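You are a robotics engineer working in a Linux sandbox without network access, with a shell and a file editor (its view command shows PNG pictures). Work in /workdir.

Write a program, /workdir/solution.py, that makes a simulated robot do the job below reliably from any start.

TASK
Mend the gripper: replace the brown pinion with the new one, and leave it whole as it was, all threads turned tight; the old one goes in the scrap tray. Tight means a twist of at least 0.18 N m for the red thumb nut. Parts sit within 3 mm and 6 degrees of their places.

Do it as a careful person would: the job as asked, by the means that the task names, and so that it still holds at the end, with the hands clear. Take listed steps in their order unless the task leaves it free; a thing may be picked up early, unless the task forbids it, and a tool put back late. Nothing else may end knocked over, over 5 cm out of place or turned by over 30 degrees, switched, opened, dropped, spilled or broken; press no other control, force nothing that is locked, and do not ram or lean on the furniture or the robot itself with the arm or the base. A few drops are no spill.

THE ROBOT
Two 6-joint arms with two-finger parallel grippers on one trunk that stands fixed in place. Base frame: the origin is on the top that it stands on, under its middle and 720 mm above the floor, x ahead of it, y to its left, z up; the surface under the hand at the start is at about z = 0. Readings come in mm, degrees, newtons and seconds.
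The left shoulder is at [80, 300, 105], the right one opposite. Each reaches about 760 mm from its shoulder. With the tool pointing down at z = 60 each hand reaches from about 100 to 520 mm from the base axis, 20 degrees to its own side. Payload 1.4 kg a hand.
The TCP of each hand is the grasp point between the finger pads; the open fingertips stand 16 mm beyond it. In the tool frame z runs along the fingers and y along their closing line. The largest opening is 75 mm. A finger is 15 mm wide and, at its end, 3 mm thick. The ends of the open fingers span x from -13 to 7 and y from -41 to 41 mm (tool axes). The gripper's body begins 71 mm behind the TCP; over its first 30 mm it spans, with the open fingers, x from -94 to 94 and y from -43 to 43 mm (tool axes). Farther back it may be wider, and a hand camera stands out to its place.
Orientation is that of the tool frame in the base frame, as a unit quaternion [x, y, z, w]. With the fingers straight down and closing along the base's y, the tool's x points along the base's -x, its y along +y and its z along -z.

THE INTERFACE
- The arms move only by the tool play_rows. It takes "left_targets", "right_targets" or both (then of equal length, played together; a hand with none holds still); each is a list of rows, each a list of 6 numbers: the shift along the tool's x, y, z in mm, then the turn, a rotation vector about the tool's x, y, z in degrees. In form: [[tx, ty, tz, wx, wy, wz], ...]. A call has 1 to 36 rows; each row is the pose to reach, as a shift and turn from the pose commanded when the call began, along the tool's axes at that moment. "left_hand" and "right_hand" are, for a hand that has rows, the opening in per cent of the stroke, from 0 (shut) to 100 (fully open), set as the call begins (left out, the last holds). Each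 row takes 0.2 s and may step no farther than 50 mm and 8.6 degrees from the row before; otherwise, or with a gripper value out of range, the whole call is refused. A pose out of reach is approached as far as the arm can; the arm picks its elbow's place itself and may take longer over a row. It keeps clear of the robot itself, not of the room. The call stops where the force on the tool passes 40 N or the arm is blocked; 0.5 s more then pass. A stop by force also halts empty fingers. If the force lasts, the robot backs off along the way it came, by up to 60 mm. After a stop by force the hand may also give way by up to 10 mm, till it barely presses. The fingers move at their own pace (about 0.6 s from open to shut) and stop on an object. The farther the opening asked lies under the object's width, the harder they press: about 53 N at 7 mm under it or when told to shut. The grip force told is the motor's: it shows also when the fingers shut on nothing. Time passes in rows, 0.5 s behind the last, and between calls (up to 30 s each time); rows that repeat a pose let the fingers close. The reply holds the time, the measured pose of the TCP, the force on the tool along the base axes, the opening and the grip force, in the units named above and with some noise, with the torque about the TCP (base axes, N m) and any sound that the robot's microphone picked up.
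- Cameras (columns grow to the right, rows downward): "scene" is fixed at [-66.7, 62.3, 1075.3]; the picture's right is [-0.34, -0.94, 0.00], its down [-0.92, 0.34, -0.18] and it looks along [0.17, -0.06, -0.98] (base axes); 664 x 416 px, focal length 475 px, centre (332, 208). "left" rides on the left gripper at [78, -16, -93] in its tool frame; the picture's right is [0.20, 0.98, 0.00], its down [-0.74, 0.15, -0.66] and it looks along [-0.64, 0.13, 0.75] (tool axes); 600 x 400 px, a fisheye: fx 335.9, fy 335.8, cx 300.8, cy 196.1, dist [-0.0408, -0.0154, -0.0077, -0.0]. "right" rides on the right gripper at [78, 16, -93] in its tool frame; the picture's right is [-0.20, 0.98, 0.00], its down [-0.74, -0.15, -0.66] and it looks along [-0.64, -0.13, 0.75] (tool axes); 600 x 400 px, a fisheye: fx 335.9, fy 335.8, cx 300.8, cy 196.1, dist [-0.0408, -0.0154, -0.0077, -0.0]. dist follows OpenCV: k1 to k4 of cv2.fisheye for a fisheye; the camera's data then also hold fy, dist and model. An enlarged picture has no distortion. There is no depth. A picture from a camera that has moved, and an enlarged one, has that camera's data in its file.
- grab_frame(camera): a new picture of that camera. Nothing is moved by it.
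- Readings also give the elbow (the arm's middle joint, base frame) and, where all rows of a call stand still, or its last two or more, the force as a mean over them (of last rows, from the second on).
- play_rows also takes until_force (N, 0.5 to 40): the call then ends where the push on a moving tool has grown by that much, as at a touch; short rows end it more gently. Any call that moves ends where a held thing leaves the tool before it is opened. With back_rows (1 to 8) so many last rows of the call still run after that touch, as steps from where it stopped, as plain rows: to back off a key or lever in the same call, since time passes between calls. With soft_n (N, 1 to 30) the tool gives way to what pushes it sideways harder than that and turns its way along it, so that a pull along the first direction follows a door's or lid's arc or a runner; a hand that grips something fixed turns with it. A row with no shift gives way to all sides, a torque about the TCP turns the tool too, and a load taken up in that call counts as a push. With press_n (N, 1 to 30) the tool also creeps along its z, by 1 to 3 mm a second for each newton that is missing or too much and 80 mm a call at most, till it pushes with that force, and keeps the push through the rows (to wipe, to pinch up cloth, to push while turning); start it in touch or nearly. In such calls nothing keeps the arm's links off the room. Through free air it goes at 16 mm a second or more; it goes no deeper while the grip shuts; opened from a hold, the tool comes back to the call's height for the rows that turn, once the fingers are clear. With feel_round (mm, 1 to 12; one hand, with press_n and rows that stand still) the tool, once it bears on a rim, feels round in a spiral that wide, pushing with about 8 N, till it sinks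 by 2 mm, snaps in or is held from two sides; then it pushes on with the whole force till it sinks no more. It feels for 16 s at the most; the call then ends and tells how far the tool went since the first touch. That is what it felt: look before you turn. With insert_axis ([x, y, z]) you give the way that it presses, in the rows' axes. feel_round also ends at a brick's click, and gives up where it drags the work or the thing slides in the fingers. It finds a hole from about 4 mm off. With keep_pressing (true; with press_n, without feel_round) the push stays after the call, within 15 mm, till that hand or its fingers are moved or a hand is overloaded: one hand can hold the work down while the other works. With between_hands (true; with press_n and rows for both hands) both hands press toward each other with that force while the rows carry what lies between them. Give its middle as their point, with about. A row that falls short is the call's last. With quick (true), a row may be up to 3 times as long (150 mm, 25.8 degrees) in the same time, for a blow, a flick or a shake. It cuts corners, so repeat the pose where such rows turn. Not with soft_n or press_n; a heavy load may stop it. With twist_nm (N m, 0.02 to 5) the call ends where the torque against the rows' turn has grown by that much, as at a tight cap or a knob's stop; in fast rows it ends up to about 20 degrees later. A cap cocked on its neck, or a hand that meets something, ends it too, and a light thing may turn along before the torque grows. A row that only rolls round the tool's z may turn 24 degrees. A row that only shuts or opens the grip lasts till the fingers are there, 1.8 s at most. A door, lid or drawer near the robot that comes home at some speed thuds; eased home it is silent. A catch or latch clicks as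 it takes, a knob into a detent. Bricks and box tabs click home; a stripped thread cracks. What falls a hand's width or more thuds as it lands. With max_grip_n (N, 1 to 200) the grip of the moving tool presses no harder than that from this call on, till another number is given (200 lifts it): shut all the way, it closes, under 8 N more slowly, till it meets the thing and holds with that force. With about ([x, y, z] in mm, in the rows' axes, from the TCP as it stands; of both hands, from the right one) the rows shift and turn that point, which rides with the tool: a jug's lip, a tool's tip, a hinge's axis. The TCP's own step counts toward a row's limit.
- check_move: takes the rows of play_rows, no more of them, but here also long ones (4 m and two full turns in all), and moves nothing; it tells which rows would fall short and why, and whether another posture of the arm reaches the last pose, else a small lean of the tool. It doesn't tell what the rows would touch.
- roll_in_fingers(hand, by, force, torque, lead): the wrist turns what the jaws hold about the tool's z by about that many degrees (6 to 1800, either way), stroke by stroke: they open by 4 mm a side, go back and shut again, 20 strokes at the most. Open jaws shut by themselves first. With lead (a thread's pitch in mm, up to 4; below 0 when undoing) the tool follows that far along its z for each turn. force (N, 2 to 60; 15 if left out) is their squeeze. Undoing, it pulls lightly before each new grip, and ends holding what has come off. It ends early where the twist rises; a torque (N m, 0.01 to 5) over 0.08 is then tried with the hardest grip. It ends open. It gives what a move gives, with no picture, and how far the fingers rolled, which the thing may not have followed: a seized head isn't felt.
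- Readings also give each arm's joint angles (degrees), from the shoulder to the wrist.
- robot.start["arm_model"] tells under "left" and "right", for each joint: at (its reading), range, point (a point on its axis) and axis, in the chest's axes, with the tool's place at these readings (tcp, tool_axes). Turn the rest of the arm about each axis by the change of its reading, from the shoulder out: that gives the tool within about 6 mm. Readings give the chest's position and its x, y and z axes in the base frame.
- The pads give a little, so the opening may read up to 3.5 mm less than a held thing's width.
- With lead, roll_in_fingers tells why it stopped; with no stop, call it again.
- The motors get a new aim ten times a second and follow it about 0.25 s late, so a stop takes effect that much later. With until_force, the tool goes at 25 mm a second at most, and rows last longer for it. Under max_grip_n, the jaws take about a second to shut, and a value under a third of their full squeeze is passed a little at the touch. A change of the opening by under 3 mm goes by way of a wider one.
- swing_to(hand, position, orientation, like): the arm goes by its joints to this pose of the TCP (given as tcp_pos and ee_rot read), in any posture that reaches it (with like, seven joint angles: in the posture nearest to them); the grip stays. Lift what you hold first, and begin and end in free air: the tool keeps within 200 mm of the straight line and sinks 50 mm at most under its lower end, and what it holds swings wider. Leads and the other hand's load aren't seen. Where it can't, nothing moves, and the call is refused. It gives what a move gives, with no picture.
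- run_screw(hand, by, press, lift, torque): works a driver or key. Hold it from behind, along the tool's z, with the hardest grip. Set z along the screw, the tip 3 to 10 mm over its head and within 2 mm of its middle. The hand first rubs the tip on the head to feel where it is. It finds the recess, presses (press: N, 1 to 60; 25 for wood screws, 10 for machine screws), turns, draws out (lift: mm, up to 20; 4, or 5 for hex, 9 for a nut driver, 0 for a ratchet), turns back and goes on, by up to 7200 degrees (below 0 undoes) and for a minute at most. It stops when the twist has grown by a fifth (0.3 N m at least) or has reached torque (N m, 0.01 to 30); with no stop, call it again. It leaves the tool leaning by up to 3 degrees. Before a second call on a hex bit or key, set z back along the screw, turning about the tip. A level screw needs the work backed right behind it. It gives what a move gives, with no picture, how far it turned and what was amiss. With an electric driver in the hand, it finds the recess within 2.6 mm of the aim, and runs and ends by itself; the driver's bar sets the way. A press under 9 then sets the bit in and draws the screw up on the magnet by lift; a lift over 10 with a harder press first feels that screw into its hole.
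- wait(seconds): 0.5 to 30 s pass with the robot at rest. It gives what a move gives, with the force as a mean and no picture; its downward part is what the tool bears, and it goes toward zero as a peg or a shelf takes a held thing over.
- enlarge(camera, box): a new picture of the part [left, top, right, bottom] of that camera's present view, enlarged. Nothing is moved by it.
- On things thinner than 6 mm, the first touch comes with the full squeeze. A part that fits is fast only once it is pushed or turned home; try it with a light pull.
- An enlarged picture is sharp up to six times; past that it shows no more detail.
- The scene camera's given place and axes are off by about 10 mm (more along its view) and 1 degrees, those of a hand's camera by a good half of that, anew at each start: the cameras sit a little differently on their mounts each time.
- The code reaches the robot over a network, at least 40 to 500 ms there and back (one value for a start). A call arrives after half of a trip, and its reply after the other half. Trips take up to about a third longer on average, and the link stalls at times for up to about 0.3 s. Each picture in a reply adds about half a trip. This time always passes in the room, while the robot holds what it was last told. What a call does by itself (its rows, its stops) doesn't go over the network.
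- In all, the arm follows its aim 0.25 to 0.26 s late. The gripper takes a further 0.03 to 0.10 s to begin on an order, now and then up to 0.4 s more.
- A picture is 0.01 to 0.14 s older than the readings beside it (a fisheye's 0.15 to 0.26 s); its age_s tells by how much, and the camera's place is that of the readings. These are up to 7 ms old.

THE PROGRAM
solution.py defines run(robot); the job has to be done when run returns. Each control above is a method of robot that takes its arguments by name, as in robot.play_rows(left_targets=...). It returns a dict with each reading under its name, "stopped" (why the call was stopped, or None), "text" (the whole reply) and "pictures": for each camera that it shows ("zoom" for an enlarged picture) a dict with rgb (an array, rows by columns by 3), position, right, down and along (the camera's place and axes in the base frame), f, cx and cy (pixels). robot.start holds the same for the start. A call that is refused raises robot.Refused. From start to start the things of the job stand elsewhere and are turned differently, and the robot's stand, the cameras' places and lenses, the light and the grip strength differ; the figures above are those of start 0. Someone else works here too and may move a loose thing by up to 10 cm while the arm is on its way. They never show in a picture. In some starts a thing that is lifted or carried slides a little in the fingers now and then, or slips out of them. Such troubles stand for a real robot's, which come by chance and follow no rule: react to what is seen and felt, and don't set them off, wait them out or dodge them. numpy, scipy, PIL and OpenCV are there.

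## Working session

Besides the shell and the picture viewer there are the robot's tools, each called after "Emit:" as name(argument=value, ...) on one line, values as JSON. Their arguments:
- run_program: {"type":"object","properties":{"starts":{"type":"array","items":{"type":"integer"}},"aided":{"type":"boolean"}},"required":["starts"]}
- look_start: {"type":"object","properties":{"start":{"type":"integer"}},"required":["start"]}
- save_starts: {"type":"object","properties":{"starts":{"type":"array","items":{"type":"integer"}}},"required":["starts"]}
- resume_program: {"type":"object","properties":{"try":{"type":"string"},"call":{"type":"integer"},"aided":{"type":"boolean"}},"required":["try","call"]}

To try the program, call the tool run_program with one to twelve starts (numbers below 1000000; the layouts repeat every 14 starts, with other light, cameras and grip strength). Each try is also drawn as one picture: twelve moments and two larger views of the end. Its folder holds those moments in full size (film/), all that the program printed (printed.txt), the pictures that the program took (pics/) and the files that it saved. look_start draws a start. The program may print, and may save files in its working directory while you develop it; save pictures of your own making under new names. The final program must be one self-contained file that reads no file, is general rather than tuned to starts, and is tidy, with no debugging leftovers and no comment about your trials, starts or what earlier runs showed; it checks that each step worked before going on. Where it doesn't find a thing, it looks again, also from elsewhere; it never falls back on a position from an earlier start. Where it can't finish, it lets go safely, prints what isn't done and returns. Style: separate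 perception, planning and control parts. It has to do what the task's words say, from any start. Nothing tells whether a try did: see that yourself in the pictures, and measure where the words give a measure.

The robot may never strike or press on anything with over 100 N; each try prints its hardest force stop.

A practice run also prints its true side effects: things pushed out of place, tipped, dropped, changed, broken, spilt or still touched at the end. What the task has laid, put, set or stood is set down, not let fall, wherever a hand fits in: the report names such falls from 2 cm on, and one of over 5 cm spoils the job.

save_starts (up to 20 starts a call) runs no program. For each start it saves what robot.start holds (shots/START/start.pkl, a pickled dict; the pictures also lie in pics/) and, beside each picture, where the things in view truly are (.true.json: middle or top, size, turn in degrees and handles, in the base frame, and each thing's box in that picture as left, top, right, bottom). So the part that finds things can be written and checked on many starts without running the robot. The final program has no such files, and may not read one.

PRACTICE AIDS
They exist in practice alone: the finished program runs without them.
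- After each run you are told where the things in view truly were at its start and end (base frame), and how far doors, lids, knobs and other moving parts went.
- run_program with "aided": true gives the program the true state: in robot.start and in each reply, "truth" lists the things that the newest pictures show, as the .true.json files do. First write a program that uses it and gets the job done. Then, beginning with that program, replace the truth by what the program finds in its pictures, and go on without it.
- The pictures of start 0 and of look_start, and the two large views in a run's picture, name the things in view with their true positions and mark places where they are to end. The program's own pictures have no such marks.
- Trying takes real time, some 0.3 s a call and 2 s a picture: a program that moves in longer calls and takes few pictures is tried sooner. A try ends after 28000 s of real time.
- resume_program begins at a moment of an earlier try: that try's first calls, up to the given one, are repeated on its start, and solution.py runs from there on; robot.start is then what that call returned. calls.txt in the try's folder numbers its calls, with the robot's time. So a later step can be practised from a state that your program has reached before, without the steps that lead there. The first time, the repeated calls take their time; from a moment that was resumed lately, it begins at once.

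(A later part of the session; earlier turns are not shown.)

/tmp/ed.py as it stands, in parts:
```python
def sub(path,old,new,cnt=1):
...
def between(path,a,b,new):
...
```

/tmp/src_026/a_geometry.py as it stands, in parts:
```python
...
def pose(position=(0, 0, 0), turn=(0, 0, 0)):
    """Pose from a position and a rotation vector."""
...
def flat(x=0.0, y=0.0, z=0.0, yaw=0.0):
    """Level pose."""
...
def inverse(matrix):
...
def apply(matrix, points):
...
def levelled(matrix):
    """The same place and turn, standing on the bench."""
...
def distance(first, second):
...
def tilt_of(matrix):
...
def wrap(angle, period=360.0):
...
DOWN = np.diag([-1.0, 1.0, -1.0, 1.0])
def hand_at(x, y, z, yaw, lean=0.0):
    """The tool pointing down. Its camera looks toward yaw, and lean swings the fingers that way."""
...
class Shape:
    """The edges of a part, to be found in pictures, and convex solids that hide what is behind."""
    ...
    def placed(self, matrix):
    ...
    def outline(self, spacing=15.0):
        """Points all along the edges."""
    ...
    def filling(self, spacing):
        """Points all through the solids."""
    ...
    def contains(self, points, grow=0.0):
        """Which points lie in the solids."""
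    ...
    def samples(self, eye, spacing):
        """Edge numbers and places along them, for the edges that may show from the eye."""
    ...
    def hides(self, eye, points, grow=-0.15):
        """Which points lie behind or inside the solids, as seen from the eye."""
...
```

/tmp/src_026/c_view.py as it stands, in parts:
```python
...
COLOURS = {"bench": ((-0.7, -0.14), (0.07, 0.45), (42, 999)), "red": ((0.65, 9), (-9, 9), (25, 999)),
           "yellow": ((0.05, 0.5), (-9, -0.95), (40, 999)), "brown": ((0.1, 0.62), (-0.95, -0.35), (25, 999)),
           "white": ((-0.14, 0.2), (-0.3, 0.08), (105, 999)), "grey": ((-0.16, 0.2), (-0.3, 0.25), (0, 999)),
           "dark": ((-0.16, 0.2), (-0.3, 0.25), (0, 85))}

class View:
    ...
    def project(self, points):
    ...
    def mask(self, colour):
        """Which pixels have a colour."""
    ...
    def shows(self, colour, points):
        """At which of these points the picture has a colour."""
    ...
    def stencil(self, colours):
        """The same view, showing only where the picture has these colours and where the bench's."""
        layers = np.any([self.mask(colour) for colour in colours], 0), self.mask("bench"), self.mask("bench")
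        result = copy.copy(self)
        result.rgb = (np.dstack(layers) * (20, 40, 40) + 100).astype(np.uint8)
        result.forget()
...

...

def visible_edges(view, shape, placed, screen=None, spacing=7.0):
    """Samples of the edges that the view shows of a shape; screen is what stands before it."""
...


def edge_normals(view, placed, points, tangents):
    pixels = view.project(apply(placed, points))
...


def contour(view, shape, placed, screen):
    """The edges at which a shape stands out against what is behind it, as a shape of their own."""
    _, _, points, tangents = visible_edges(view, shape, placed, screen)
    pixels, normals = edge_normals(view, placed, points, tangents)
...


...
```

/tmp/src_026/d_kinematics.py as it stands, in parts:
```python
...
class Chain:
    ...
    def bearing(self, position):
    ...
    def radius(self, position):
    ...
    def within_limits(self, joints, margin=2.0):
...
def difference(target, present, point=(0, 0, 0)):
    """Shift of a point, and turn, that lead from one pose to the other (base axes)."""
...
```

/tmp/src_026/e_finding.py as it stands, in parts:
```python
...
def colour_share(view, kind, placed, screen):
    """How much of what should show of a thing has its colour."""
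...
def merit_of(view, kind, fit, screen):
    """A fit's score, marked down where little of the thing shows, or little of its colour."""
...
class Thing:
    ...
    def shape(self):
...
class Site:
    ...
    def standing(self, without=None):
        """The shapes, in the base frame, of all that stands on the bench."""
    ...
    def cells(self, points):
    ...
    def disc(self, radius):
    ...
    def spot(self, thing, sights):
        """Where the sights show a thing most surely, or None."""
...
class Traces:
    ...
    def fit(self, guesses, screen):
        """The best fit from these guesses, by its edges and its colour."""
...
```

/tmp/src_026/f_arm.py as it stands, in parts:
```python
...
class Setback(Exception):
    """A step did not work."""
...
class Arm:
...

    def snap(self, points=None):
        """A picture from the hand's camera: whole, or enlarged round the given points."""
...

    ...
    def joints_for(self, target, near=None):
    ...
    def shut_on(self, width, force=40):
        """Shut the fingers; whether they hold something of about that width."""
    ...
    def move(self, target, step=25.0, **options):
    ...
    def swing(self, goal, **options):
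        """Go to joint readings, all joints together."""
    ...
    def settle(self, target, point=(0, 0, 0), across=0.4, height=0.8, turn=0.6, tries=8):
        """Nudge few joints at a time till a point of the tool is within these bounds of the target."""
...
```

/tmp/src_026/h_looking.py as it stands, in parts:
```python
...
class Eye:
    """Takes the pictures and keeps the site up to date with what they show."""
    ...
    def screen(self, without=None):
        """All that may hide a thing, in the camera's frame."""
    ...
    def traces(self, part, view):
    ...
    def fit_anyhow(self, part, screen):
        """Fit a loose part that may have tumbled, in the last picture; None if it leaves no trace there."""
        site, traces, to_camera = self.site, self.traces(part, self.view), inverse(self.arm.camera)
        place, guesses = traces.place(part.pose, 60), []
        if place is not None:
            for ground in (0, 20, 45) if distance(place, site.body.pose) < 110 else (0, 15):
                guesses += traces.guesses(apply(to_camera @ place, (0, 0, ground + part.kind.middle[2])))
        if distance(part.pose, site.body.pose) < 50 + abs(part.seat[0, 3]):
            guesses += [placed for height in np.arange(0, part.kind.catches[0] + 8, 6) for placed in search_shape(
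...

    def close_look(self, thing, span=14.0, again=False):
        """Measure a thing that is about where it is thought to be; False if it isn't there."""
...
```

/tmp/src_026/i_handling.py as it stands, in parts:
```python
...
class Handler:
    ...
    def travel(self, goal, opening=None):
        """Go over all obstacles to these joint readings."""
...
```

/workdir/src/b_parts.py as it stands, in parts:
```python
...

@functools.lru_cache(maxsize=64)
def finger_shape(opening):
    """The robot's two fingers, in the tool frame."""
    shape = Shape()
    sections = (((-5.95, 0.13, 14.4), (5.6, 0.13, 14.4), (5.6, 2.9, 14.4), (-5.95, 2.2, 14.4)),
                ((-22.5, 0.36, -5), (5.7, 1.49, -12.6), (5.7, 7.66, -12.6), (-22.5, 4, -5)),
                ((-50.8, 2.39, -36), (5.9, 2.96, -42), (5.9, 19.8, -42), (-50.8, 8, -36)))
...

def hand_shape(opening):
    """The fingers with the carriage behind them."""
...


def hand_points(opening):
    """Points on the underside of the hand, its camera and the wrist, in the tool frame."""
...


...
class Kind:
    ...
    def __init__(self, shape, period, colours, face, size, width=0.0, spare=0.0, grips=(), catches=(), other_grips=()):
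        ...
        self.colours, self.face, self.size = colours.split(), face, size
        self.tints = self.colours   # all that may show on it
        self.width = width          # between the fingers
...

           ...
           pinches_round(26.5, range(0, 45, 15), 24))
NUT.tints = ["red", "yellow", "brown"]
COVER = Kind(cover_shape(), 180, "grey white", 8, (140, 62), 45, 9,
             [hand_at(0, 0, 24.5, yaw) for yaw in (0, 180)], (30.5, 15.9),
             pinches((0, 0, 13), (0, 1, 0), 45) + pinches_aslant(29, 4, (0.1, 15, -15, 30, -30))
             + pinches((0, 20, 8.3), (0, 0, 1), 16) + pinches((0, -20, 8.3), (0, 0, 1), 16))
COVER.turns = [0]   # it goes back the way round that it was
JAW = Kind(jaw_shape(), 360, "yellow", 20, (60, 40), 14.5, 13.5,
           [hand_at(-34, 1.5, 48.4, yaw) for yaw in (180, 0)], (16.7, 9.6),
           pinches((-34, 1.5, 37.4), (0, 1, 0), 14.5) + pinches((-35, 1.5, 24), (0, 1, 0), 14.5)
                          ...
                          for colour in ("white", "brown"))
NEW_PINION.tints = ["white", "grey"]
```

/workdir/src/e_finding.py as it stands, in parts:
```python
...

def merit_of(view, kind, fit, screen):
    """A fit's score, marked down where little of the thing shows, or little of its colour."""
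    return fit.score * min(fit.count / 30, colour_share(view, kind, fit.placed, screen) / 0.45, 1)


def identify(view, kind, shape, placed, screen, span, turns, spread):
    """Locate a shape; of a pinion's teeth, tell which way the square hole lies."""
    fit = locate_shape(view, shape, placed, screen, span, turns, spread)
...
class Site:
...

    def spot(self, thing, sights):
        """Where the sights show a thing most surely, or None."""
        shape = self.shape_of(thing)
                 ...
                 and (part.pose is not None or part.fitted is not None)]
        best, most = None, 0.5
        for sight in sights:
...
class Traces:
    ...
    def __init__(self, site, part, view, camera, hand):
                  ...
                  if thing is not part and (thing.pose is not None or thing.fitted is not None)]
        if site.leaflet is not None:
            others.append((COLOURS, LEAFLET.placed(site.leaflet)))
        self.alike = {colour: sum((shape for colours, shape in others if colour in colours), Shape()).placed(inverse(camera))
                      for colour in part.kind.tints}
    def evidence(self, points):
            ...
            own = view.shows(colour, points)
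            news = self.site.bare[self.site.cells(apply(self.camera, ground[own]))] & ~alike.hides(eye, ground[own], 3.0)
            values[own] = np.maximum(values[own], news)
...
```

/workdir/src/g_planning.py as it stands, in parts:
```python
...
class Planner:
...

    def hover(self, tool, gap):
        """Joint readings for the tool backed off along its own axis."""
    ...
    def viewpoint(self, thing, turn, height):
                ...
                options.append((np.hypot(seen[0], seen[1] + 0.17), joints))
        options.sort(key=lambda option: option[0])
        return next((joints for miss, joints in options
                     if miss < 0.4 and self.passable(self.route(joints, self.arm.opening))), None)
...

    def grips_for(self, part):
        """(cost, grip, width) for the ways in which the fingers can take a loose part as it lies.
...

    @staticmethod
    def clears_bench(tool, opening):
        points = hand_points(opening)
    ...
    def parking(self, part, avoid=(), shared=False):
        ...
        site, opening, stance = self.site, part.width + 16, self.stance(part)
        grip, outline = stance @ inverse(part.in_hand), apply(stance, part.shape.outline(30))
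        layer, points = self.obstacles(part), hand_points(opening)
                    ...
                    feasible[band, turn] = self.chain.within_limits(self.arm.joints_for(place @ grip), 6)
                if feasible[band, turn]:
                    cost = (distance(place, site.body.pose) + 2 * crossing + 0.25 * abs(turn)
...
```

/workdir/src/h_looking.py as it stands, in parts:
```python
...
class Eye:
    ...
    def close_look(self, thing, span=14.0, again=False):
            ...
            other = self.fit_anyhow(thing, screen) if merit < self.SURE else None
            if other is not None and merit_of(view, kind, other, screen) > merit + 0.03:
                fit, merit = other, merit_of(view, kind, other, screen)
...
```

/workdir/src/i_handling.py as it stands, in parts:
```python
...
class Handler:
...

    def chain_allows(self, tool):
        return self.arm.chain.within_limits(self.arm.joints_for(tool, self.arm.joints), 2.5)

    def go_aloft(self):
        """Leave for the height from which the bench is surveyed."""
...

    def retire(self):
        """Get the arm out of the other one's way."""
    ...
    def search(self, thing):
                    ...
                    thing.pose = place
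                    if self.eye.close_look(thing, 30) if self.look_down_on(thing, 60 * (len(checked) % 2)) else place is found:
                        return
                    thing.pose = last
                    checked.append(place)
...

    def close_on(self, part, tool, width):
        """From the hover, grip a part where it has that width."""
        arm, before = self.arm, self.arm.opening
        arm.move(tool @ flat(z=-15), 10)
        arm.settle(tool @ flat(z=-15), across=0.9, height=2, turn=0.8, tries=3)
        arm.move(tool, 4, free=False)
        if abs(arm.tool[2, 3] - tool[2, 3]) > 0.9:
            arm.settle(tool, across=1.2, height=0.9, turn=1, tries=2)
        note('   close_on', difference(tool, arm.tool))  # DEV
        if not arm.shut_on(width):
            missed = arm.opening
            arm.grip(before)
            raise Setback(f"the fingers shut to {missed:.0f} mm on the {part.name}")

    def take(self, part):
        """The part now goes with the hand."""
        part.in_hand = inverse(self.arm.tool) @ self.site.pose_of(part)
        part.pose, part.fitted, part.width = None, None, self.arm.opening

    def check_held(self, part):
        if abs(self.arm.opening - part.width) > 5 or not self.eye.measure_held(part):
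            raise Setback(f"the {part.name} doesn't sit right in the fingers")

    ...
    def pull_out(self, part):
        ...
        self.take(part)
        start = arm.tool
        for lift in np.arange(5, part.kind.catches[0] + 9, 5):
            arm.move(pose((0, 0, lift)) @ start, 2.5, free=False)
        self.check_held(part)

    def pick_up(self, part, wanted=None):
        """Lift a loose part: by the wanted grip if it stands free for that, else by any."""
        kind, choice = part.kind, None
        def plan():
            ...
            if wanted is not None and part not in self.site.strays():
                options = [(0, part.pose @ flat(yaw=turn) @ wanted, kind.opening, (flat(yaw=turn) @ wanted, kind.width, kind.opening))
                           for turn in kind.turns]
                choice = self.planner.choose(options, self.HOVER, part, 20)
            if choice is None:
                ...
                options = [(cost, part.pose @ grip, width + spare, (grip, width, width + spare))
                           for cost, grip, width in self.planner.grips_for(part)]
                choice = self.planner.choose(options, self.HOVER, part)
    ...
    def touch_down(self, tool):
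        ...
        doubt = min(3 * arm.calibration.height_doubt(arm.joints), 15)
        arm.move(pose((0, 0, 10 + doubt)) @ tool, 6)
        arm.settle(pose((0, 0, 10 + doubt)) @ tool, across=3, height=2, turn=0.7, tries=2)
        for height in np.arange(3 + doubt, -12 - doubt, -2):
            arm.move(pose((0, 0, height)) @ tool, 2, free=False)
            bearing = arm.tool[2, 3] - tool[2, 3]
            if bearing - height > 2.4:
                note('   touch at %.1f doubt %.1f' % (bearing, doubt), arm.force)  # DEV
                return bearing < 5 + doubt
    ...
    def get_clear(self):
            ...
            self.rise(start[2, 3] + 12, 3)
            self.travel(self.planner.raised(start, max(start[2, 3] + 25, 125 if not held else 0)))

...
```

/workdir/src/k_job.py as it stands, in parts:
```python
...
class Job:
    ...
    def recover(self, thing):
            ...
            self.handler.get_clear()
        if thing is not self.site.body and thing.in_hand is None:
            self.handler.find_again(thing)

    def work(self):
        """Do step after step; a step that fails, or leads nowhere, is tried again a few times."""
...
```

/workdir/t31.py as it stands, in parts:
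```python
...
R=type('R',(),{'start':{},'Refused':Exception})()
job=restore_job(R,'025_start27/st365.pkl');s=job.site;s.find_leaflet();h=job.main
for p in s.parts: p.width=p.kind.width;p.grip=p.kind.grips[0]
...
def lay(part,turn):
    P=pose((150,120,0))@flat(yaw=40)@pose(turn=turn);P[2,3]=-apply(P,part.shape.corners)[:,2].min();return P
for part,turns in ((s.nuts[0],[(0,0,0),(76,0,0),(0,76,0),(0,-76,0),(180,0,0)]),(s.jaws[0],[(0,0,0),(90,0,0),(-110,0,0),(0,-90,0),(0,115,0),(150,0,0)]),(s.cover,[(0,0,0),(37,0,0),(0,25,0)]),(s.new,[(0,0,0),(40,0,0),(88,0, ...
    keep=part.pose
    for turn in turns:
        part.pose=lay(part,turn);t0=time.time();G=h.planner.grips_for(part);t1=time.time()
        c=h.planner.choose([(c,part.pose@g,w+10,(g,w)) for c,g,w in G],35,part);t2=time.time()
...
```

View /tmp/m.png

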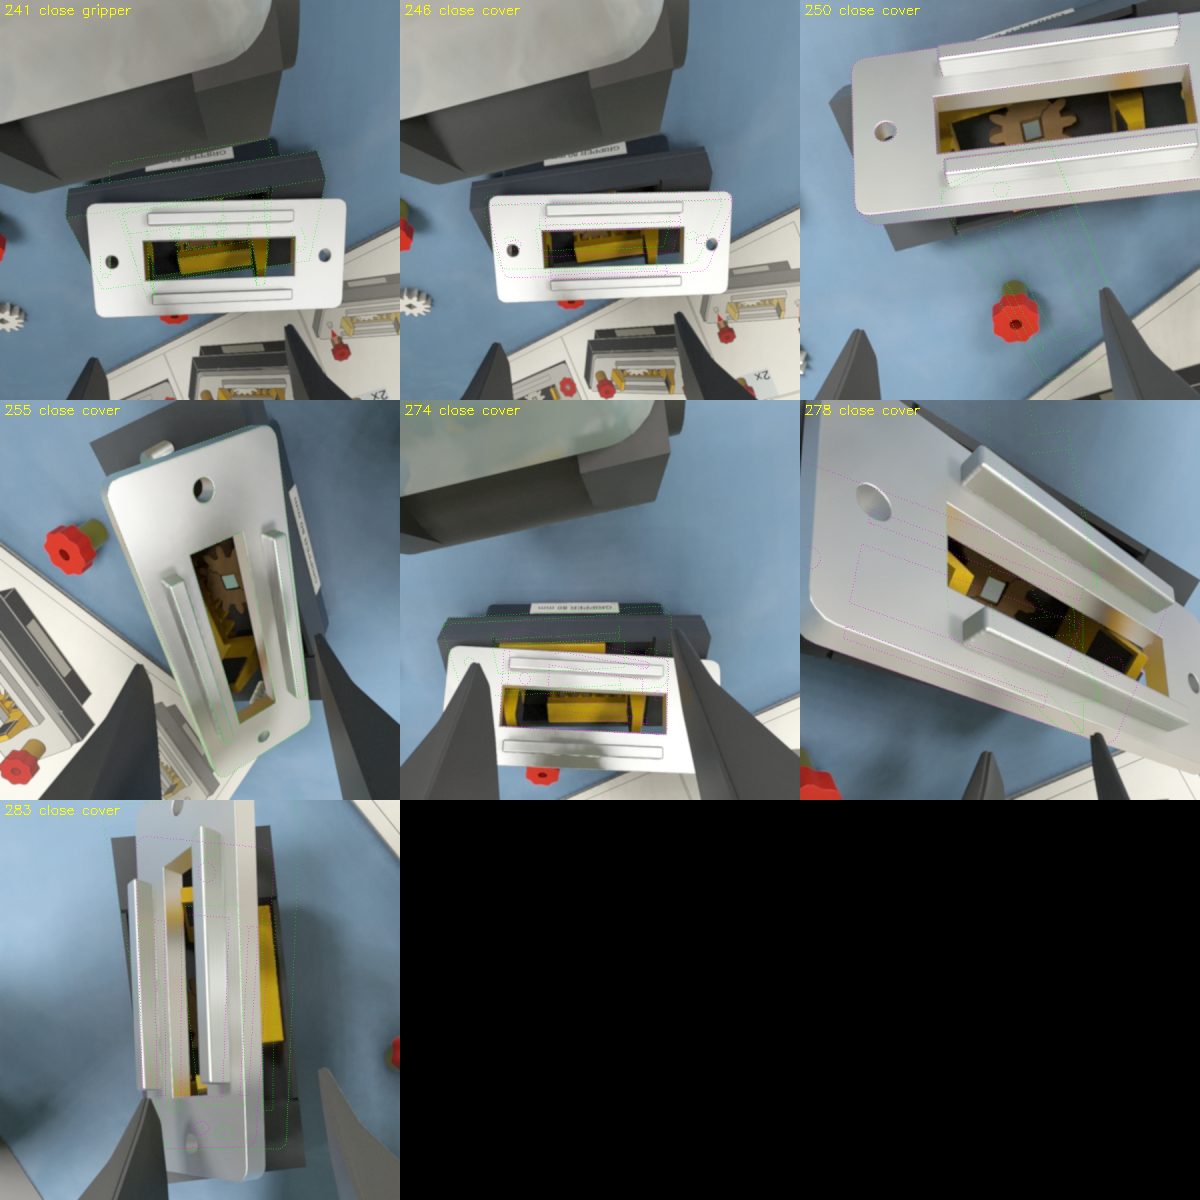

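```bash
cd /workdir && cat > t33.py <<'E'
from harness import *
from k_job import *
import glob
for run in sorted(glob.glob('runs/026_*')+glob.glob('runs/025_*')):
    C=[];B=[];G=[]
    for d in readall(run+'/views.pkl'):
        v=d['view']
        if d['kind'] not in('close cover','fitted cover','held cover','fitted brown pinion'): continue
        br=cv2.GaussianBlur(v.rgb.astype(np.float32),(0,0),.8).mean(2)+4
        P=d['items'][0][1];hand=hand_shape(d['w']).placed(inverse(d['mount']))
        def vals(pts):
            pts=pts[~hand.hides(np.zeros(3),pts,2)];px=v.project(pts);px=np.round(px[v.contains(px)]).astype(int);return br[px[:,1],px[:,0]]
        if 'cover' in d['kind']:
            x=vals(apply(P,COVER.filling[:400]))
            if len(x)>100 and v.shows('grey',apply(P,COVER.filling[:400])).mean()>.5: C.append(np.percentile(x,25))
        else:
            pts=np.array([(x,y,17) for x in(-66,-48,48,66) for y in range(-28,29,4)],float);B.append(np.percentile(vals(apply(P,pts)),80))
        if v.mask('bench').mean()>.05: G.append(np.median(br[v.mask('bench')]))
    if C: print(run[5:],'cover q25',np.array(sorted(C)).astype(int)[[0,len(C)//2,-1]],'body',np.array(B[:2]).astype(int),'bench',int(min(G)),int(max(G)))
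E
python t33.py
```

```text
025_start14 cover q25 [68 80 98] body [59] bench 68 83
025_start17 cover q25 [ 87 104 122] body [61] bench 100 144
025_start18 cover q25 [ 78 101 121] body [73] bench 92 125
025_start19 cover q25 [ 95 106 131] body [69] bench 86 114
025_start20 cover q25 [ 96 108 125] body [73] bench 87 120
025_start21 cover q25 [ 74  81 100] body [59] bench 79 111
025_start22 cover q25 [ 59  73 105] body [63] bench 79 102
025_start23 cover q25 [57 77 94] body [55] bench 94 122
025_start24 cover q25 [57 73 85] body [61] bench 69 90
025_start25 cover q25 [ 73 104 134] body [60] bench 86 113
025_start27 cover q25 [ 68  86 110] body [65] bench 79 124
025_start40 cover q25 [ 79 116 132] body [72] bench 90 125
026_start28 cover q25 [ 87 101 113] body [74] bench 84 115
026_start29 cover q25 [ 83 108 149] body [79] bench 96 142
026_start30 cover q25 [ 66  77 113] body [] bench 88 106
026_start31 cover q25 [ 84 111 130] body [59] bench 114 156
026_start32 cover q25 [ 45  83 140] body [] bench 89 158
026_start33 cover q25 [ 83  89 114] body [60] bench 83 109
026_start34 cover q25 [ 51  97 106] body [] bench 68 113
026_start35 cover q25 [68 82 94] body [54] bench 83 101
026_start36 cover q25 [ 77 107 126] body [80] bench 79 119
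026_start37 cover q25 [ 74  88 107] body [76] bench 82 106
026_start38 cover q25 [ 49 107 148] body [89] bench 94 139
026_start39 cover q25 [77 90 95] body [60] bench 79 101
```

```bash
cd /workdir && cp -r src /tmp/src_026b && grep -h "close_on" runs/026_*/log.txt | tr -d '[]' | awk '{a=sqrt($2*$2+$3*$3); z=$4<0?-$4:$4; if(a>1.5||z>1.2) printf "%.1f/%.1f ", a,$4; n++} END{print "of",n}'; cat /tmp/ed.py; grep -h "the cover and the fingers" -B14 runs/026_start32/log.txt | cut -c1-110 | tail -8; grep -h "the cover and the fingers" -A40 runs/026_start32/log.txt | grep -v "check_move\|traces 0.00\|merit"| cut -c1-110 | head -24
```

```text
1.5/-0.8 11.6/-1.5 9.4/-0.5 2.0/-0.1 2.1/-0.1 4.9/-8.1 1.5/-0.1 1.5/-3.0 2.0/0.4 1.6/-1.9 1.5/0.7 1.8/-0.1 of 115
def sub(path,old,new,cnt=1):
    path='/workdir/src/'+path
    s=open(path).read(); assert old in s,(path,old); open(path,'w').write(s.replace(old,new,cnt))
def between(path,a,b,new):
    path='/workdir/src/'+path
    s=open(path).read(); i=s.index(a); j=s.index(b,i) if b else len(s); open(path,'w').write(s[:i]+new+s[j:])
   route: least cost 35230
   #360 check_move None ['left hand would fall short: row 9, 10, 11, 12 (row 9: the arm would meet the other a
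   route: least cost 35385
   #361 check_move None ['left hand would fall short: row 11, 12, 13, 14 (row 11: the arm would meet the other
   route: least cost 48328
   #362 check_move None ['left hand would fall short: row 12, 13, 14, 15, 16 (row 12: the arm would meet the o
cal [ 0.    0.    0.    0.    0.    0.    0.    0.    0.    0.    0.    0.16 -7.37 -0.87  7.5  -0.42 -0.09  0.
!! setback pick up the cover, which lies astray | the cover and the fingers don't show clearly | body 214,-352
!! setback pick up the cover, which lies astray | the cover and the fingers don't show clearly | body 214,-352
== #362 t618 real1035 cpu96 mem274 pick up the cover, which lies astray | body 214,-352,31 y-115; pini 235,-56
   route: least cost 18398
   route: least cost 24179
   route: least cost 27915
   route: least cost 35230
   route: least cost 35385
  #368 close cover s0.38 n177 [-35.39 -30.36  -1.4   -0.1    0.64  -4.48]
   traces 0.57 [ 185. -505.]
  #368 anyhow cover s0.50 n240 [-23.84 -44.51  17.83 -40.5   36.51 -16.77]
   spot cover 0.54 s0.54 n54 g1.00 [ 169.04 -524.17    0.29]
   spot cover 0.54 s0.54 n56 g1.00 [ 169.28 -510.66    6.92]
   spot cover 0.54 s0.54 n56 g1.00 [ 169.39 -515.97    3.8 ]
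   traces 0.59 [  -5. -555.]
   route: least cost 17996
   route: least cost 16662
   found cover [ 169.28 -510.66    0.  ] tilt 0 off seat [167.83  17.77 -45.36   0.62   0.1   -6.3 ] body 214,
== #371 t618 real1056 cpu103 mem274 take out the jaw | body 214,-352,31 y-115; pini 235,-560,5 y-5; jaw 229,-3
  #380 close gripper s0.31 n990 [-0.3   3.61 -0.38  1.29  0.13 -2.42]
   spot gripper 0.12 s0.12 n293 g0.79 [  44.1  -212.04   -0.56]
   spot gripper 0.37 s0.37 n392 g1.00 [ 217.65 -347.5    -4.64]
   spot gripper 0.31 s0.31 n407 g1.00 [ 229.24 -324.58   -3.54]
   spot gripper 0.39 s0.39 n395 g1.00 [ 218.4  -350.75   -0.18]
   spot gripper 0.00 s0.24 n248 g0.98 [ 171.84 -356.17    1.99]
```

```bash
cd /workdir && cat > /tmp/e1.py <<'E'
import sys; sys.path.insert(0,'/tmp')
from ed import *
# ---- parts
sub('b_parts.py','(0.1, 15, -15, 30, -30)','(0.1, 14, -14)')
sub('b_parts.py','''COVER.turns = [0]   # it goes back the way round that it was
''','''COVER.turns = [0]   # it goes back the way round that it was
COVER.tints = ["grey", "light"]
''')
sub('b_parts.py','NEW_PINION.tints = ["white", "grey"]','NEW_PINION.tints = ["grey", "light"]')
sub('b_parts.py','''NUT.tints = ["red", "yellow", "brown"]''','''NUT.tints = ["yellow", "brown", "red"]''')
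sub('b_parts.py','# all that may show on it','# all that may show on it, the most telling last')
sub('c_view.py','''           "dark": ((-0.16, 0.2), (-0.3, 0.25), (0, 85))}''','''           "dark": ((-0.16, 0.2), (-0.3, 0.25), (0, 85)), "light": ((-0.16, 0.2), (-0.3, 0.25), (92, 999))}''')
sub('c_view.py','''self.mask(colour) for colour in colours], 0), self.mask("bench"), self.mask("bench")''','''self.mask(colour) for colour in colours], 0), self.mask(colours[-1]), self.mask("bench")''')
sub('c_view.py','(20, 40, 40) + 100','(20, 30, 50) + 100')
# ---- finding
between('e_finding.py','def merit_of','def identify','''def merit_of(view, kind, fit, screen):
    """A fit's score, marked down where little of the thing shows, or little of its colour."""
    whole = len(open_edges(view, kind.shape, fit.placed)[0])
    return fit.score * min(fit.count / max(0.45 * whole, 30), colour_share(view, kind, fit.placed, screen) / 0.45, 1)


''')
between('c_view.py','def visible_edges','def edge_normals','''def open_edges(view, shape, placed, spacing=7.0):
    """Points and tangents along the edges that a shape turns to the camera, about spacing pixels apart."""
    eye = inverse(placed)[:3, 3]
    scale = view.focal[0] / np.linalg.norm(shape.corners.mean(0) - eye)
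    points, tangents = shape.points(*shape.samples(eye, spacing / scale))
    keep = ~shape.hides(eye, points)
    return points[keep], tangents[keep]


def visible_edges(view, shape, placed, screen=None):
    """Those of them that are in the picture; screen is what stands before the shape."""
    points, tangents = open_edges(view, shape, placed)
    seen = apply(placed, points)
    keep = view.contains(view.project(seen), 3) & (seen[:, 2] > 5)
    if screen is not None:
        keep &= ~screen.hides(np.zeros(3), seen, grow=0.6)
    return points[keep], tangents[keep]


''')
for i in range(3): sub('c_view.py','_, _, points, tangents = visible_edges','points, tangents = visible_edges')
sub('e_finding.py','''    def spot(self, thing, sights):
        """Where the sights show a thing most surely, or None."""''','''    def spot(self, thing, sights, least=0.5):
        """Where the sights show a thing most surely, and with more than the least merit; else None."""''')
sub('e_finding.py','best, most = None, 0.5','best, most = None, least')
sub('e_finding.py','''        if site.leaflet is not None:
            others.append((COLOURS, LEAFLET.placed(site.leaflet)))
''','''        if site.leaflet is not None:    # its lower margin is blank
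            others += [(("grey", "light"), LEAFLET.placed(site.leaflet)), (COLOURS, LEAFLET.placed(site.leaflet @ flat(20, 0, 40)))]
        self.open = cv2.dilate(site.bare.astype(np.uint8), site.disc(0 if "grey" in part.kind.tints else 45)) > 0
''')
sub('e_finding.py','news = self.site.bare[self.site.cells','news = self.open[self.site.cells')
sub('h_looking.py','''            for ground in (0, 20, 45) if distance(place, site.body.pose) < 110 else (0, 15):
                guesses += traces.guesses(apply(to_camera @ place, (0, 0, ground + part.kind.middle[2])))
''','''            middle, drop = apply(to_camera @ place, (0, 0, part.kind.middle[2])), self.arm.camera[2, 3] - part.kind.middle[2]
            for ground in (0, 20, 45, 65) if distance(place, site.body.pose) < 140 else (0, 15):
                guesses += traces.guesses(middle * (1 - ground / drop))
''')
sub('h_looking.py','place, guesses = traces.place(part.pose, 60), []','''camera, (x, y, z) = self.arm.camera[:3, 3], apply(part.pose, part.kind.middle)
        behind = camera + (camera[2] - part.kind.middle[2]) / max(camera[2] - z, 30) * ((x, y, z) - camera)
        place, guesses = traces.place(flat(*behind), 60), []''')
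sub('h_looking.py','self.arm.camera[2, 3] - part.kind.middle[2]\n','camera[2] - part.kind.middle[2]\n')
E
python /tmp/e1.py && cat > t34.py <<'E'
"offline: close_look on saved views.  t34.py RUN stN attr n1 n2.."
from harness import *
from k_job import *
import h_looking
from tools import *
R=type('R',(),{'start':{},'Refused':Exception,'truth':None})()
run=sys.argv[1];V={}
for d in readall(f'runs/{run}/views.pkl'): V.setdefault(d['n'],d)
ims=[]
for n in map(int,sys.argv[4:]):
    job=restore_job(R,f'{run}/st{sys.argv[2]}.pkl');s=job.site;h=job.handler;d=V[n];part=eval('s.'+sys.argv[3])
    class A:
        camera=d['camera'];tool=d['camera']@inverse(d['mount']);opening=d['w']
        class calibration: mount=staticmethod(lambda:d['mount'])
    e=Eye(A,s);e.view=v=d['view'];part.pose=levelled(d['camera']@d['items'][0][1]);part.fitted=part.in_hand=None
    t=time.time();sc=e.screen(part);f=e.fit_anyhow(part,sc)
    if f is None: print(n,None);continue
    P=d['camera']@f.placed
    print(n,'s%.2f n%d merit %.2f'%(f.score,f.count,merit_of(v,part.kind,f,sc)),apply(P,part.kind.middle),'tilt %.0f %.1fs'%(tilt_of(P),time.time()-t),tstr(d['truth'],[x['name'] for x in d['truth'] if part.name in x['name']]))
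    im=overlay(v,[(part.shape,f.placed)],None,gain=1.2);ims.append(cv2.resize(im,(300,300*im.shape[0]//im.shape[1])))
sheet(ims,'/tmp/m.png',4)
E
grep -h "close cover" runs/026_start32/log.txt | awk '{printf "%s ",$1}'; python t34.py 026_start32 233 cover 246 250 255 274 278 283 2>&1 | tail -12;  python t34.py 026_start35 433 'jaws[1]' 443 450 459 2>&1 | tail -5
```

```text
#246 #250 #255 #274 #278 #283 #314 #341 #368 246 s0.52 n309 merit 0.52 [ 215.06 -338.82   60.77] tilt 5 6.0s cove 203,-335,73 y-122 t52
Traceback (most recent call last):
  File "/workdir/t34.py", line 20, in <module>
    im=overlay(v,[(part.shape,f.placed)],None,gain=1.2);ims.append(cv2.resize(im,(300,300*im.shape[0]//im.shape[1])))
  File "/workdir/tools.py", line 13, in overlay
    _,_,p,t=visible_edges(view,shape,T,screen,spacing)
            ~~~~~~~~~~~~~^^^^^^^^^^^^^^^^^^^^^^^^^^^^^
TypeError: visible_edges() takes from 3 to 4 positional arguments but 5 were given
    im=overlay(v,[(part.shape,f.placed)],None,gain=1.2);ims.append(cv2.resize(im,(300,300*im.shape[0]//im.shape[1])))
  File "/workdir/tools.py", line 13, in overlay
    _,_,p,t=visible_edges(view,shape,T,screen,spacing)
            ~~~~~~~~~~~~~^^^^^^^^^^^^^^^^^^^^^^^^^^^^^
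TypeError: visible_edges() takes from 3 to 4 positional arguments but 5 were given
```

```bash
cd /workdir && sed -i 's/_,_,p,t=visible_edges(view,shape,T,screen,spacing)/p,t=visible_edges(view,shape,T,screen)/' tools.py && sed -n 8,20p tools.py | cut -c1-200; python t34.py 026_start35 433 'jaws[1]' 443 450 459 2>&1 | tail -5; python t34.py 026_start32 233 cover 246 250 255 274 278 283 314 341 2>&1 | tail -12
```

```text
def overlay(view,items,screen=None,scale=1,spacing=4.0,gain=1.0):
    im=np.clip(255*(view.rgb/255.)**(1/gain),0,255).astype(np.uint8)
    im=cv2.resize(im,None,fx=scale,fy=scale,interpolation=cv2.INTER_CUBIC)
    cols=[(0,255,0),(255,0,255),(0,255,255),(255,255,0),(255,128,0)]
    for k,(shape,T) in enumerate(items):
        p,t=visible_edges(view,shape,T,screen)
        for u in (view.project(apply(T,p))+.5)*scale-.5:
            im[int(round(u[1])),int(round(u[0]))]=cols[k%5]
            if scale>1: cv2.circle(im,(int(round(u[0])),int(round(u[1]))),1,cols[k%5],-1)
    return im
def sheet(ims,out='/tmp/m.png',cols=3):
    w=max(i.shape[1] for i in ims);h=max(i.shape[0] for i in ims)
    W=np.zeros((h*((len(ims)+cols-1)//cols),w*min(cols,len(ims)),3),np.uint8)
443 s0.71 n212 merit 0.71 [403.85 253.15  30.55] tilt 54 4.1s jaw 383,254,25 y-84 t64; jaw 232,373,24 y-158
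450 None
459 s0.56 n300 merit 0.56 [408.5  252.81  25.01] tilt 64 4.7s jaw 383,254,25 y-84 t64; jaw 232,373,24 y-158
246 s0.52 n309 merit 0.52 [ 215.06 -338.82   60.77] tilt 5 6.5s cove 203,-335,73 y-122 t52
250 s0.82 n504 merit 0.82 [ 204.07 -334.01   72.23] tilt 51 5.4s cove 203,-335,73 y-122 t52
255 s0.76 n525 merit 0.76 [ 204.99 -331.07   73.99] tilt 52 7.8s cove 203,-335,73 y-122 t52
274 s0.85 n335 merit 0.85 [ 210.79 -340.51   72.31] tilt 50 5.3s cove 209,-343,73 y-120 t51
278 s0.65 n557 merit 0.65 [ 208.36 -341.25   72.98] tilt 52 8.9s cove 209,-343,73 y-120 t51
283 s0.81 n439 merit 0.81 [ 207.39 -341.11   73.09] tilt 52 7.3s cove 209,-343,73 y-120 t51
314 s0.86 n325 merit 0.86 [ 195.78 -362.1    99.18] tilt 53 4.4s cove 209,-343,73 y-120 t51
341 None
```

View /tmp/m.png

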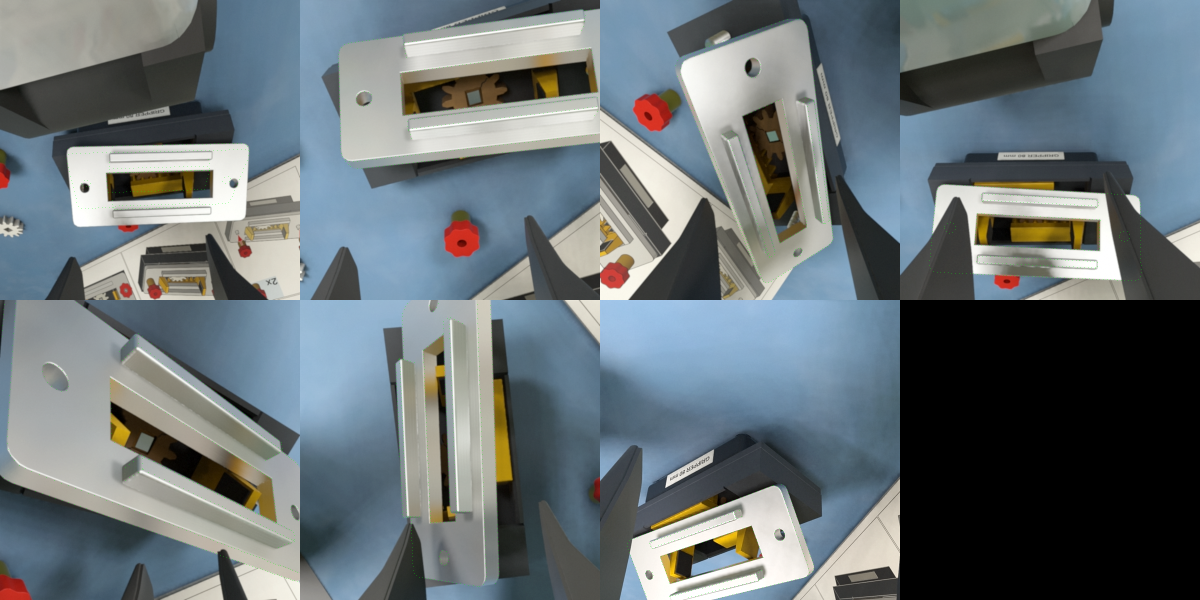

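```bash
cd /workdir && cat > /tmp/e2.py <<'E'
import sys; sys.path.insert(0,'/tmp')
from ed import *
sub('h_looking.py','if other is not None and merit_of(view, kind, other, screen) > merit + 0.03:','if other is not None and merit_of(view, kind, other, screen) > max(merit, self.GOOD + 0.02) + 0.03:')
# ---- planning
between('g_planning.py','    def grips_for','    @staticmethod\n    def clears_bench','''    def neighbours(self, part):
        """All that stands near a loose part, as one shape."""
        return sum((shape for shape in self.site.standing(part)
                    if np.linalg.norm(shape.corners[:, :2] - part.pose[:2, 3], axis=1).min() < 200), Shape())

    def keeps_off(self, things, tool, opening):
        """Whether the hand touches neither the bench nor these things."""
        points = hand_points(opening)
        return (self.clears_bench(tool, opening) and not things.contains(apply(tool, finger_points(opening)), 1.0).any()
                and not things.contains(apply(tool, points[points[:, 2] < -30]), 10.0).any())

    def grips_for(self, part, spare):
        """(cost, grip, width) for the ways in which the fingers can take a loose part as it lies.

        The cheapest are those after which the part can be stood upright.
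        """
        kind, near, options = part.kind, self.neighbours(part), []
        for turn in kind.turns:
            for rank, (pinch, width) in enumerate(kind.other_grips):
                pinch = flat(yaw=turn) @ pinch
                lean, slant = tilt_of(part.pose @ pinch @ DOWN), tilt_of(pinch @ DOWN)
                for back in (0, 2, 4) if lean < self.LEAN else ():
                    grip = pinch @ flat(z=-back)
                    points = apply(grip, np.vstack([finger_points(width + 3), finger_points(width + spare)]))
                    if not kind.shape.contains(points, -0.3).any() and self.keeps_off(near, part.pose @ grip, width + spare):
                        righting = 0 if part is self.site.old else 0.4 * slant + 2 * max(slant - self.LEAN, 0)
                        grazing = 2 * max(3 - apply(part.pose, points)[:, 2].min(), 0)
                        options.append((righting + grazing + 0.3 * lean + 1.5 * back + 12 * rank / len(kind.other_grips),
                                        grip, width))
                        break
        return sorted(options, key=lambda option: option[0])[:250]

''')
sub('b_parts.py','''def hand_shape(opening):''','''@functools.lru_cache(maxsize=64)
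def finger_points(opening):
    return finger_shape(opening).outline(4)


def hand_shape(opening):''')
sub('b_parts.py','''def hand_points(opening):''','''@functools.lru_cache(maxsize=64)
def hand_points(opening):''')
sub('g_planning.py','''grip, outline = stance @ inverse(part.in_hand), apply(stance, part.shape.outline(30))''','''grip, footprint = stance @ inverse(part.in_hand), apply(stance, part.kind.filling[:300])''')
between('g_planning.py','                if feasible[band, turn]:','        options.sort(key=lambda option: option[0])\n        for cost, place in options[:200:4]','''                gap = room[site.cells(apply(place, footprint))].min()
                if feasible[band, turn] and gap > 14:
                    cost = (0.7 * distance(place, site.body.pose) + crossing + 0.25 * abs(turn)
                            + 10 * max(abs(wrap(turn + later)) - 95, 0) + 0.25 * max(55 - gap, 0) ** 2
                            + 20 * max(15 - self.clearance(layer, place @ grip, points), 0))
                    options.append((cost, place))
''')
sub('g_planning.py','''    def hover(self, tool, gap):''','''    def shrugged(self, height):
        """Joint readings, well within their limits, with the hand lifted to a height by the shoulder alone."""
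        joints = np.clip(self.arm.joints, *(self.chain.limits + (5, -5)).T)
        while self.arm.calibration.tool(joints)[2, 3] < height and joints[1] > self.chain.limits[1, 0] + 10:
            joints = joints - np.eye(6)[1]
        return joints

    def hover(self, tool, gap):''')
# ---- handling
between('i_handling.py','    def go_aloft','    def retire','''    def lift_clear(self, tool, height, radius=np.inf):
        """Go to a tool pose at another height, or as high in any pose."""
        joints = self.planner.raised(tool, height, radius)
        if joints is not None and self.planner.passable(self.planner.route(joints, self.arm.opening)):
            self.travel(joints)
        else:
            self.arm.swing(self.planner.shrugged(height))

    def go_aloft(self):
        """Leave for the height from which the bench is surveyed."""
        x, y, z = self.arm.tool[:3, 3]
        if z < 220:
            self.lift_clear(hand_at(x, y, 0, self.arm.chain.bearing((x, y))), 230, 190)

''')
sub('i_handling.py','''            self.travel(self.planner.raised(start, max(start[2, 3] + 25, 125 if not held else 0)))''','''            self.lift_clear(start, max(start[2, 3] + 25, 125 if not held else 0))''')
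sub('i_handling.py','''                    if self.eye.close_look(thing, 30) if self.look_down_on(thing, 60 * (len(checked) % 2)) else place is found:
                        return
''','''                    if self.look_down_on(thing, 60 * (len(checked) % 2)):
                        if self.eye.close_look(thing, 30):
                            return
                    elif place is found and site.spot(thing, sights, self.eye.SURE - 0.05) is not None:
                        return
''')
between('i_handling.py','    def close_on','    def take(self','''    def close_on(self, part, tool, width):
        """From the hover, grip a part where it has that width."""
        arm, before, near = self.arm, self.arm.opening, tool @ flat(z=-15)
        arm.move(near, 10)
        if arm.gap_to(near) > 10:
            raise Setback(f"something is in the way to the {part.name}")
        arm.settle(near, across=0.9, height=2, turn=0.8, tries=3)
        arm.move(tool, 4, free=False)
        if arm.gap_to(tool) > 4:    # the fingertips may have met the ground
            tool = pose((0, 0, 2)) @ tool
            arm.move(near, 5, free=False)
            arm.move(tool, 4, free=False)
            if arm.gap_to(tool) > 5:
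                raise Setback(f"the fingers don't get round the {part.name}")
        arm.settle(tool, across=1.6, height=0.9, turn=1.5, tries=2)
        note('   close_on', difference(tool, arm.tool))  # DEV
        if not arm.shut_on(width):
            missed = arm.opening
            arm.grip(before)
            raise Setback(f"the fingers shut to {missed:.0f} mm on the {part.name}")

''')
sub('f_arm.py','''    def snap(self''','''    def gap_to(self, target):
        return float(np.linalg.norm(target[:3, 3] - self.tool[:3, 3]))

    def snap(self''')
between('i_handling.py','                options = [(0, part.pose @ flat(yaw=turn) @ wanted','                choice = self.planner.choose(options, self.HOVER, part, 20)','''                near, grips = self.planner.neighbours(part), [flat(yaw=turn) @ wanted for turn in kind.turns]
                options = [(0, part.pose @ grip, kind.opening, (grip, kind.width, kind.opening))
                           for grip in grips if self.planner.keeps_off(near, part.pose @ grip, kind.opening)]
''')
sub('i_handling.py','self.planner.grips_for(part)]','self.planner.grips_for(part, spare)]')
sub('i_handling.py','''            if bearing - height > 2.4:
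''','''            if bearing - height > slack * (1 if bearing < 2.5 else 1.8):
''')
sub('i_handling.py','''        arm.move(pose((0, 0, 10 + doubt)) @ tool, 6)
''','''        slack = 2.4 * max(arm.chain.radius(tool[:3, 3]) / 280, 1)     # by which the hand may trail in free air
        arm.move(pose((0, 0, 10 + doubt)) @ tool, 6)
        if arm.gap_to(pose((0, 0, 10 + doubt)) @ tool) > 10:
            return False
''')
sub('i_handling.py','for height in np.arange(3 + doubt, -12 - doubt, -2):','for height in np.arange(3 + doubt, -14 - doubt, -2):')
sub('i_handling.py','''        start = arm.tool
        for gap in (7, 18):
            arm.move(start @ flat(z=-gap), 4)
        arm.swing(self.planner.hover(start, self.HOVER))
''','''        start = arm.tool
        for gap in (7, 18):
            if self.chain_allows(start @ flat(z=-gap), 1.3):
                arm.move(start @ flat(z=-gap), 4)
        hover = self.planner.hover(start, self.HOVER)
        arm.swing(self.planner.shrugged(start[2, 3] + self.HOVER) if hover is None else hover)
''')
sub('i_handling.py','''    def chain_allows(self, tool):
        return self.arm.chain.within_limits(self.arm.joints_for(tool, self.arm.joints), 2.5)''','''    def chain_allows(self, tool, margin=2.5):
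        return self.arm.chain.within_limits(self.arm.joints_for(tool, self.arm.joints), margin)''')
sub('k_job.py','''        if thing is not self.site.body and thing.in_hand is None:
            self.handler.find_again(thing)''','''        if thing is not self.site.body and thing.in_hand is None:
            if not self.handler.calibrated:
                self.turn_to(self.main.arm.side)
            self.handler.find_again(thing)''')
E
python /tmp/e2.py && sed -i 's/h.planner.grips_for(part)/h.planner.grips_for(part,10)/; s/025_start27\/st365/026_start35\/st433/; s/s.find_leaflet();//; s/(150,120,0)/(120,40,0)/; s/(0,0,0),(37,0,0),(0,25,0)/(0,0,0),(37,0,0),(52,0,0),(65,0,0),(0,25,0)/' t31.py && python t31.py | cut -c1-150 && python t32.py 026_start38 026_start39 026_start34 026_start36 026_start30 026_start28
```

```text
thumb nut (0, 0, 0) 250 lean 0 slant 0 w24 [ 0.   0.  26.5] stance 0 [140. 140.] 0.3 0.3 0.3s
thumb nut (76, 0, 0) 188 lean 27 slant 52 w24 [-0.   0.  26.5] stance 3 [140. 125.] 0.1 0.3 0.4s
thumb nut (0, 76, 0) 176 lean 31 slant 45 w24 [ 0.   0.  26.5] stance 0 [200. 185.] 0.1 0.3 0.4s
thumb nut (0, -76, 0) 188 lean 16 slant 82 w24 [ 0.   0.  26.5] stance 33 [ 65. 125.] 0.2 0.3 0.4s
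thumb nut (180, 0, 0) 250 lean 38 slant 142 w24 [ 1.72 -1.72 23.33] stance 99 [140. 140.] 0.3 0.4 0.4s
jaw (0, 0, 0) 98 lean 0 slant 0 w9 [-35.    1.5  21. ] stance 0 [245. 395.] 0.1 0.1 0.4s
jaw (90, 0, 0) 54 lean 22 slant 68 w9 [-35.    1.5  21. ] stance 24 [290. 410.] 0.0 0.1 0.4s
jaw (-110, 0, 0) 54 lean 25 slant 90 w16 [-10.96  18.14   8.1 ] stance 42 [260. 380.] 0.0 0.1 0.4s
jaw (0, -90, 0) 62 lean 8 slant 90 w16 [-12.   22.    8.1] stance 42 [245. 395.] 0.0 0.1 0.4s
jaw (0, 115, 0) 46 lean 40 slant 75 w14 [-34.    1.5  37.4] stance 27 [245. 365.] 0.0 0.1 0.4s
jaw (150, 0, 0) 52 lean 15 slant 135 w55 [-12.2  21.   10. ] stance 87 [260. 395.] 0.0 0.1 0.4s
cover (0, 0, 0) 35 lean 8 slant 8 w45 [ 0.  0. 13.] stance 0 [275.  65.] 0.1 0.1 0.3s
cover (37, 0, 0) 10 none
cover (52, 0, 0) 18 lean 39 slant 90 w16 [ 0.  20.   8.3] stance 42 [245.  65.] 0.0 0.1 0.4s
cover (65, 0, 0) 31 lean 26 slant 90 w16 [ 0.  20.   8.3] stance 42 [245.  65.] 0.0 0.1 0.4s
cover (0, 25, 0) 80 lean 25 slant 0 w45 [ 0.  0. 13.] stance 0 [275.  65.] 0.1 0.1 0.3s
new pinion (0, 0, 0) 246 lean 0 slant 0 w34 [0.   0.   4.85] stance 0 [125. 125.] 0.2 0.4 0.4s
new pinion (40, 0, 0) 148 lean 19 slant 23 w34 [0.   0.   4.85] stance 6 [125. 125.] 0.1 0.2 0.4s
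new pinion (88, 0, 0) 84 lean 31 slant 60 w34 [0.   0.   4.85] stance 18 [125. 125.] 0.1 0.2 0.5s
026_start38 [   5. -130.] 0.4s    parking cover [   5. -130.] yaw -2 cost 317 stance 0 lean 0
026_start39 [155.   5.] 0.3s    parking cover [155.   5.] yaw 178 cost 299 stance 0 lean 0
026_start34 [ 110. -475.] 0.3s    parking cover [ 110. -475.] yaw 36 cost 339 stance 0 lean 0
026_start36 [ 245. -355.] 0.4s    parking cover [ 245. -355.] yaw -17 cost 255 stance 0 lean 0
026_start30 [ 200. -415.] 0.3s    parking cover [ 200. -415.] yaw -39 cost 202 stance 0 lean 0
026_start28 [125. -40.] 0.4s    parking cover [125. -40.] yaw 76 cost 185 stance 0 lean 0
```

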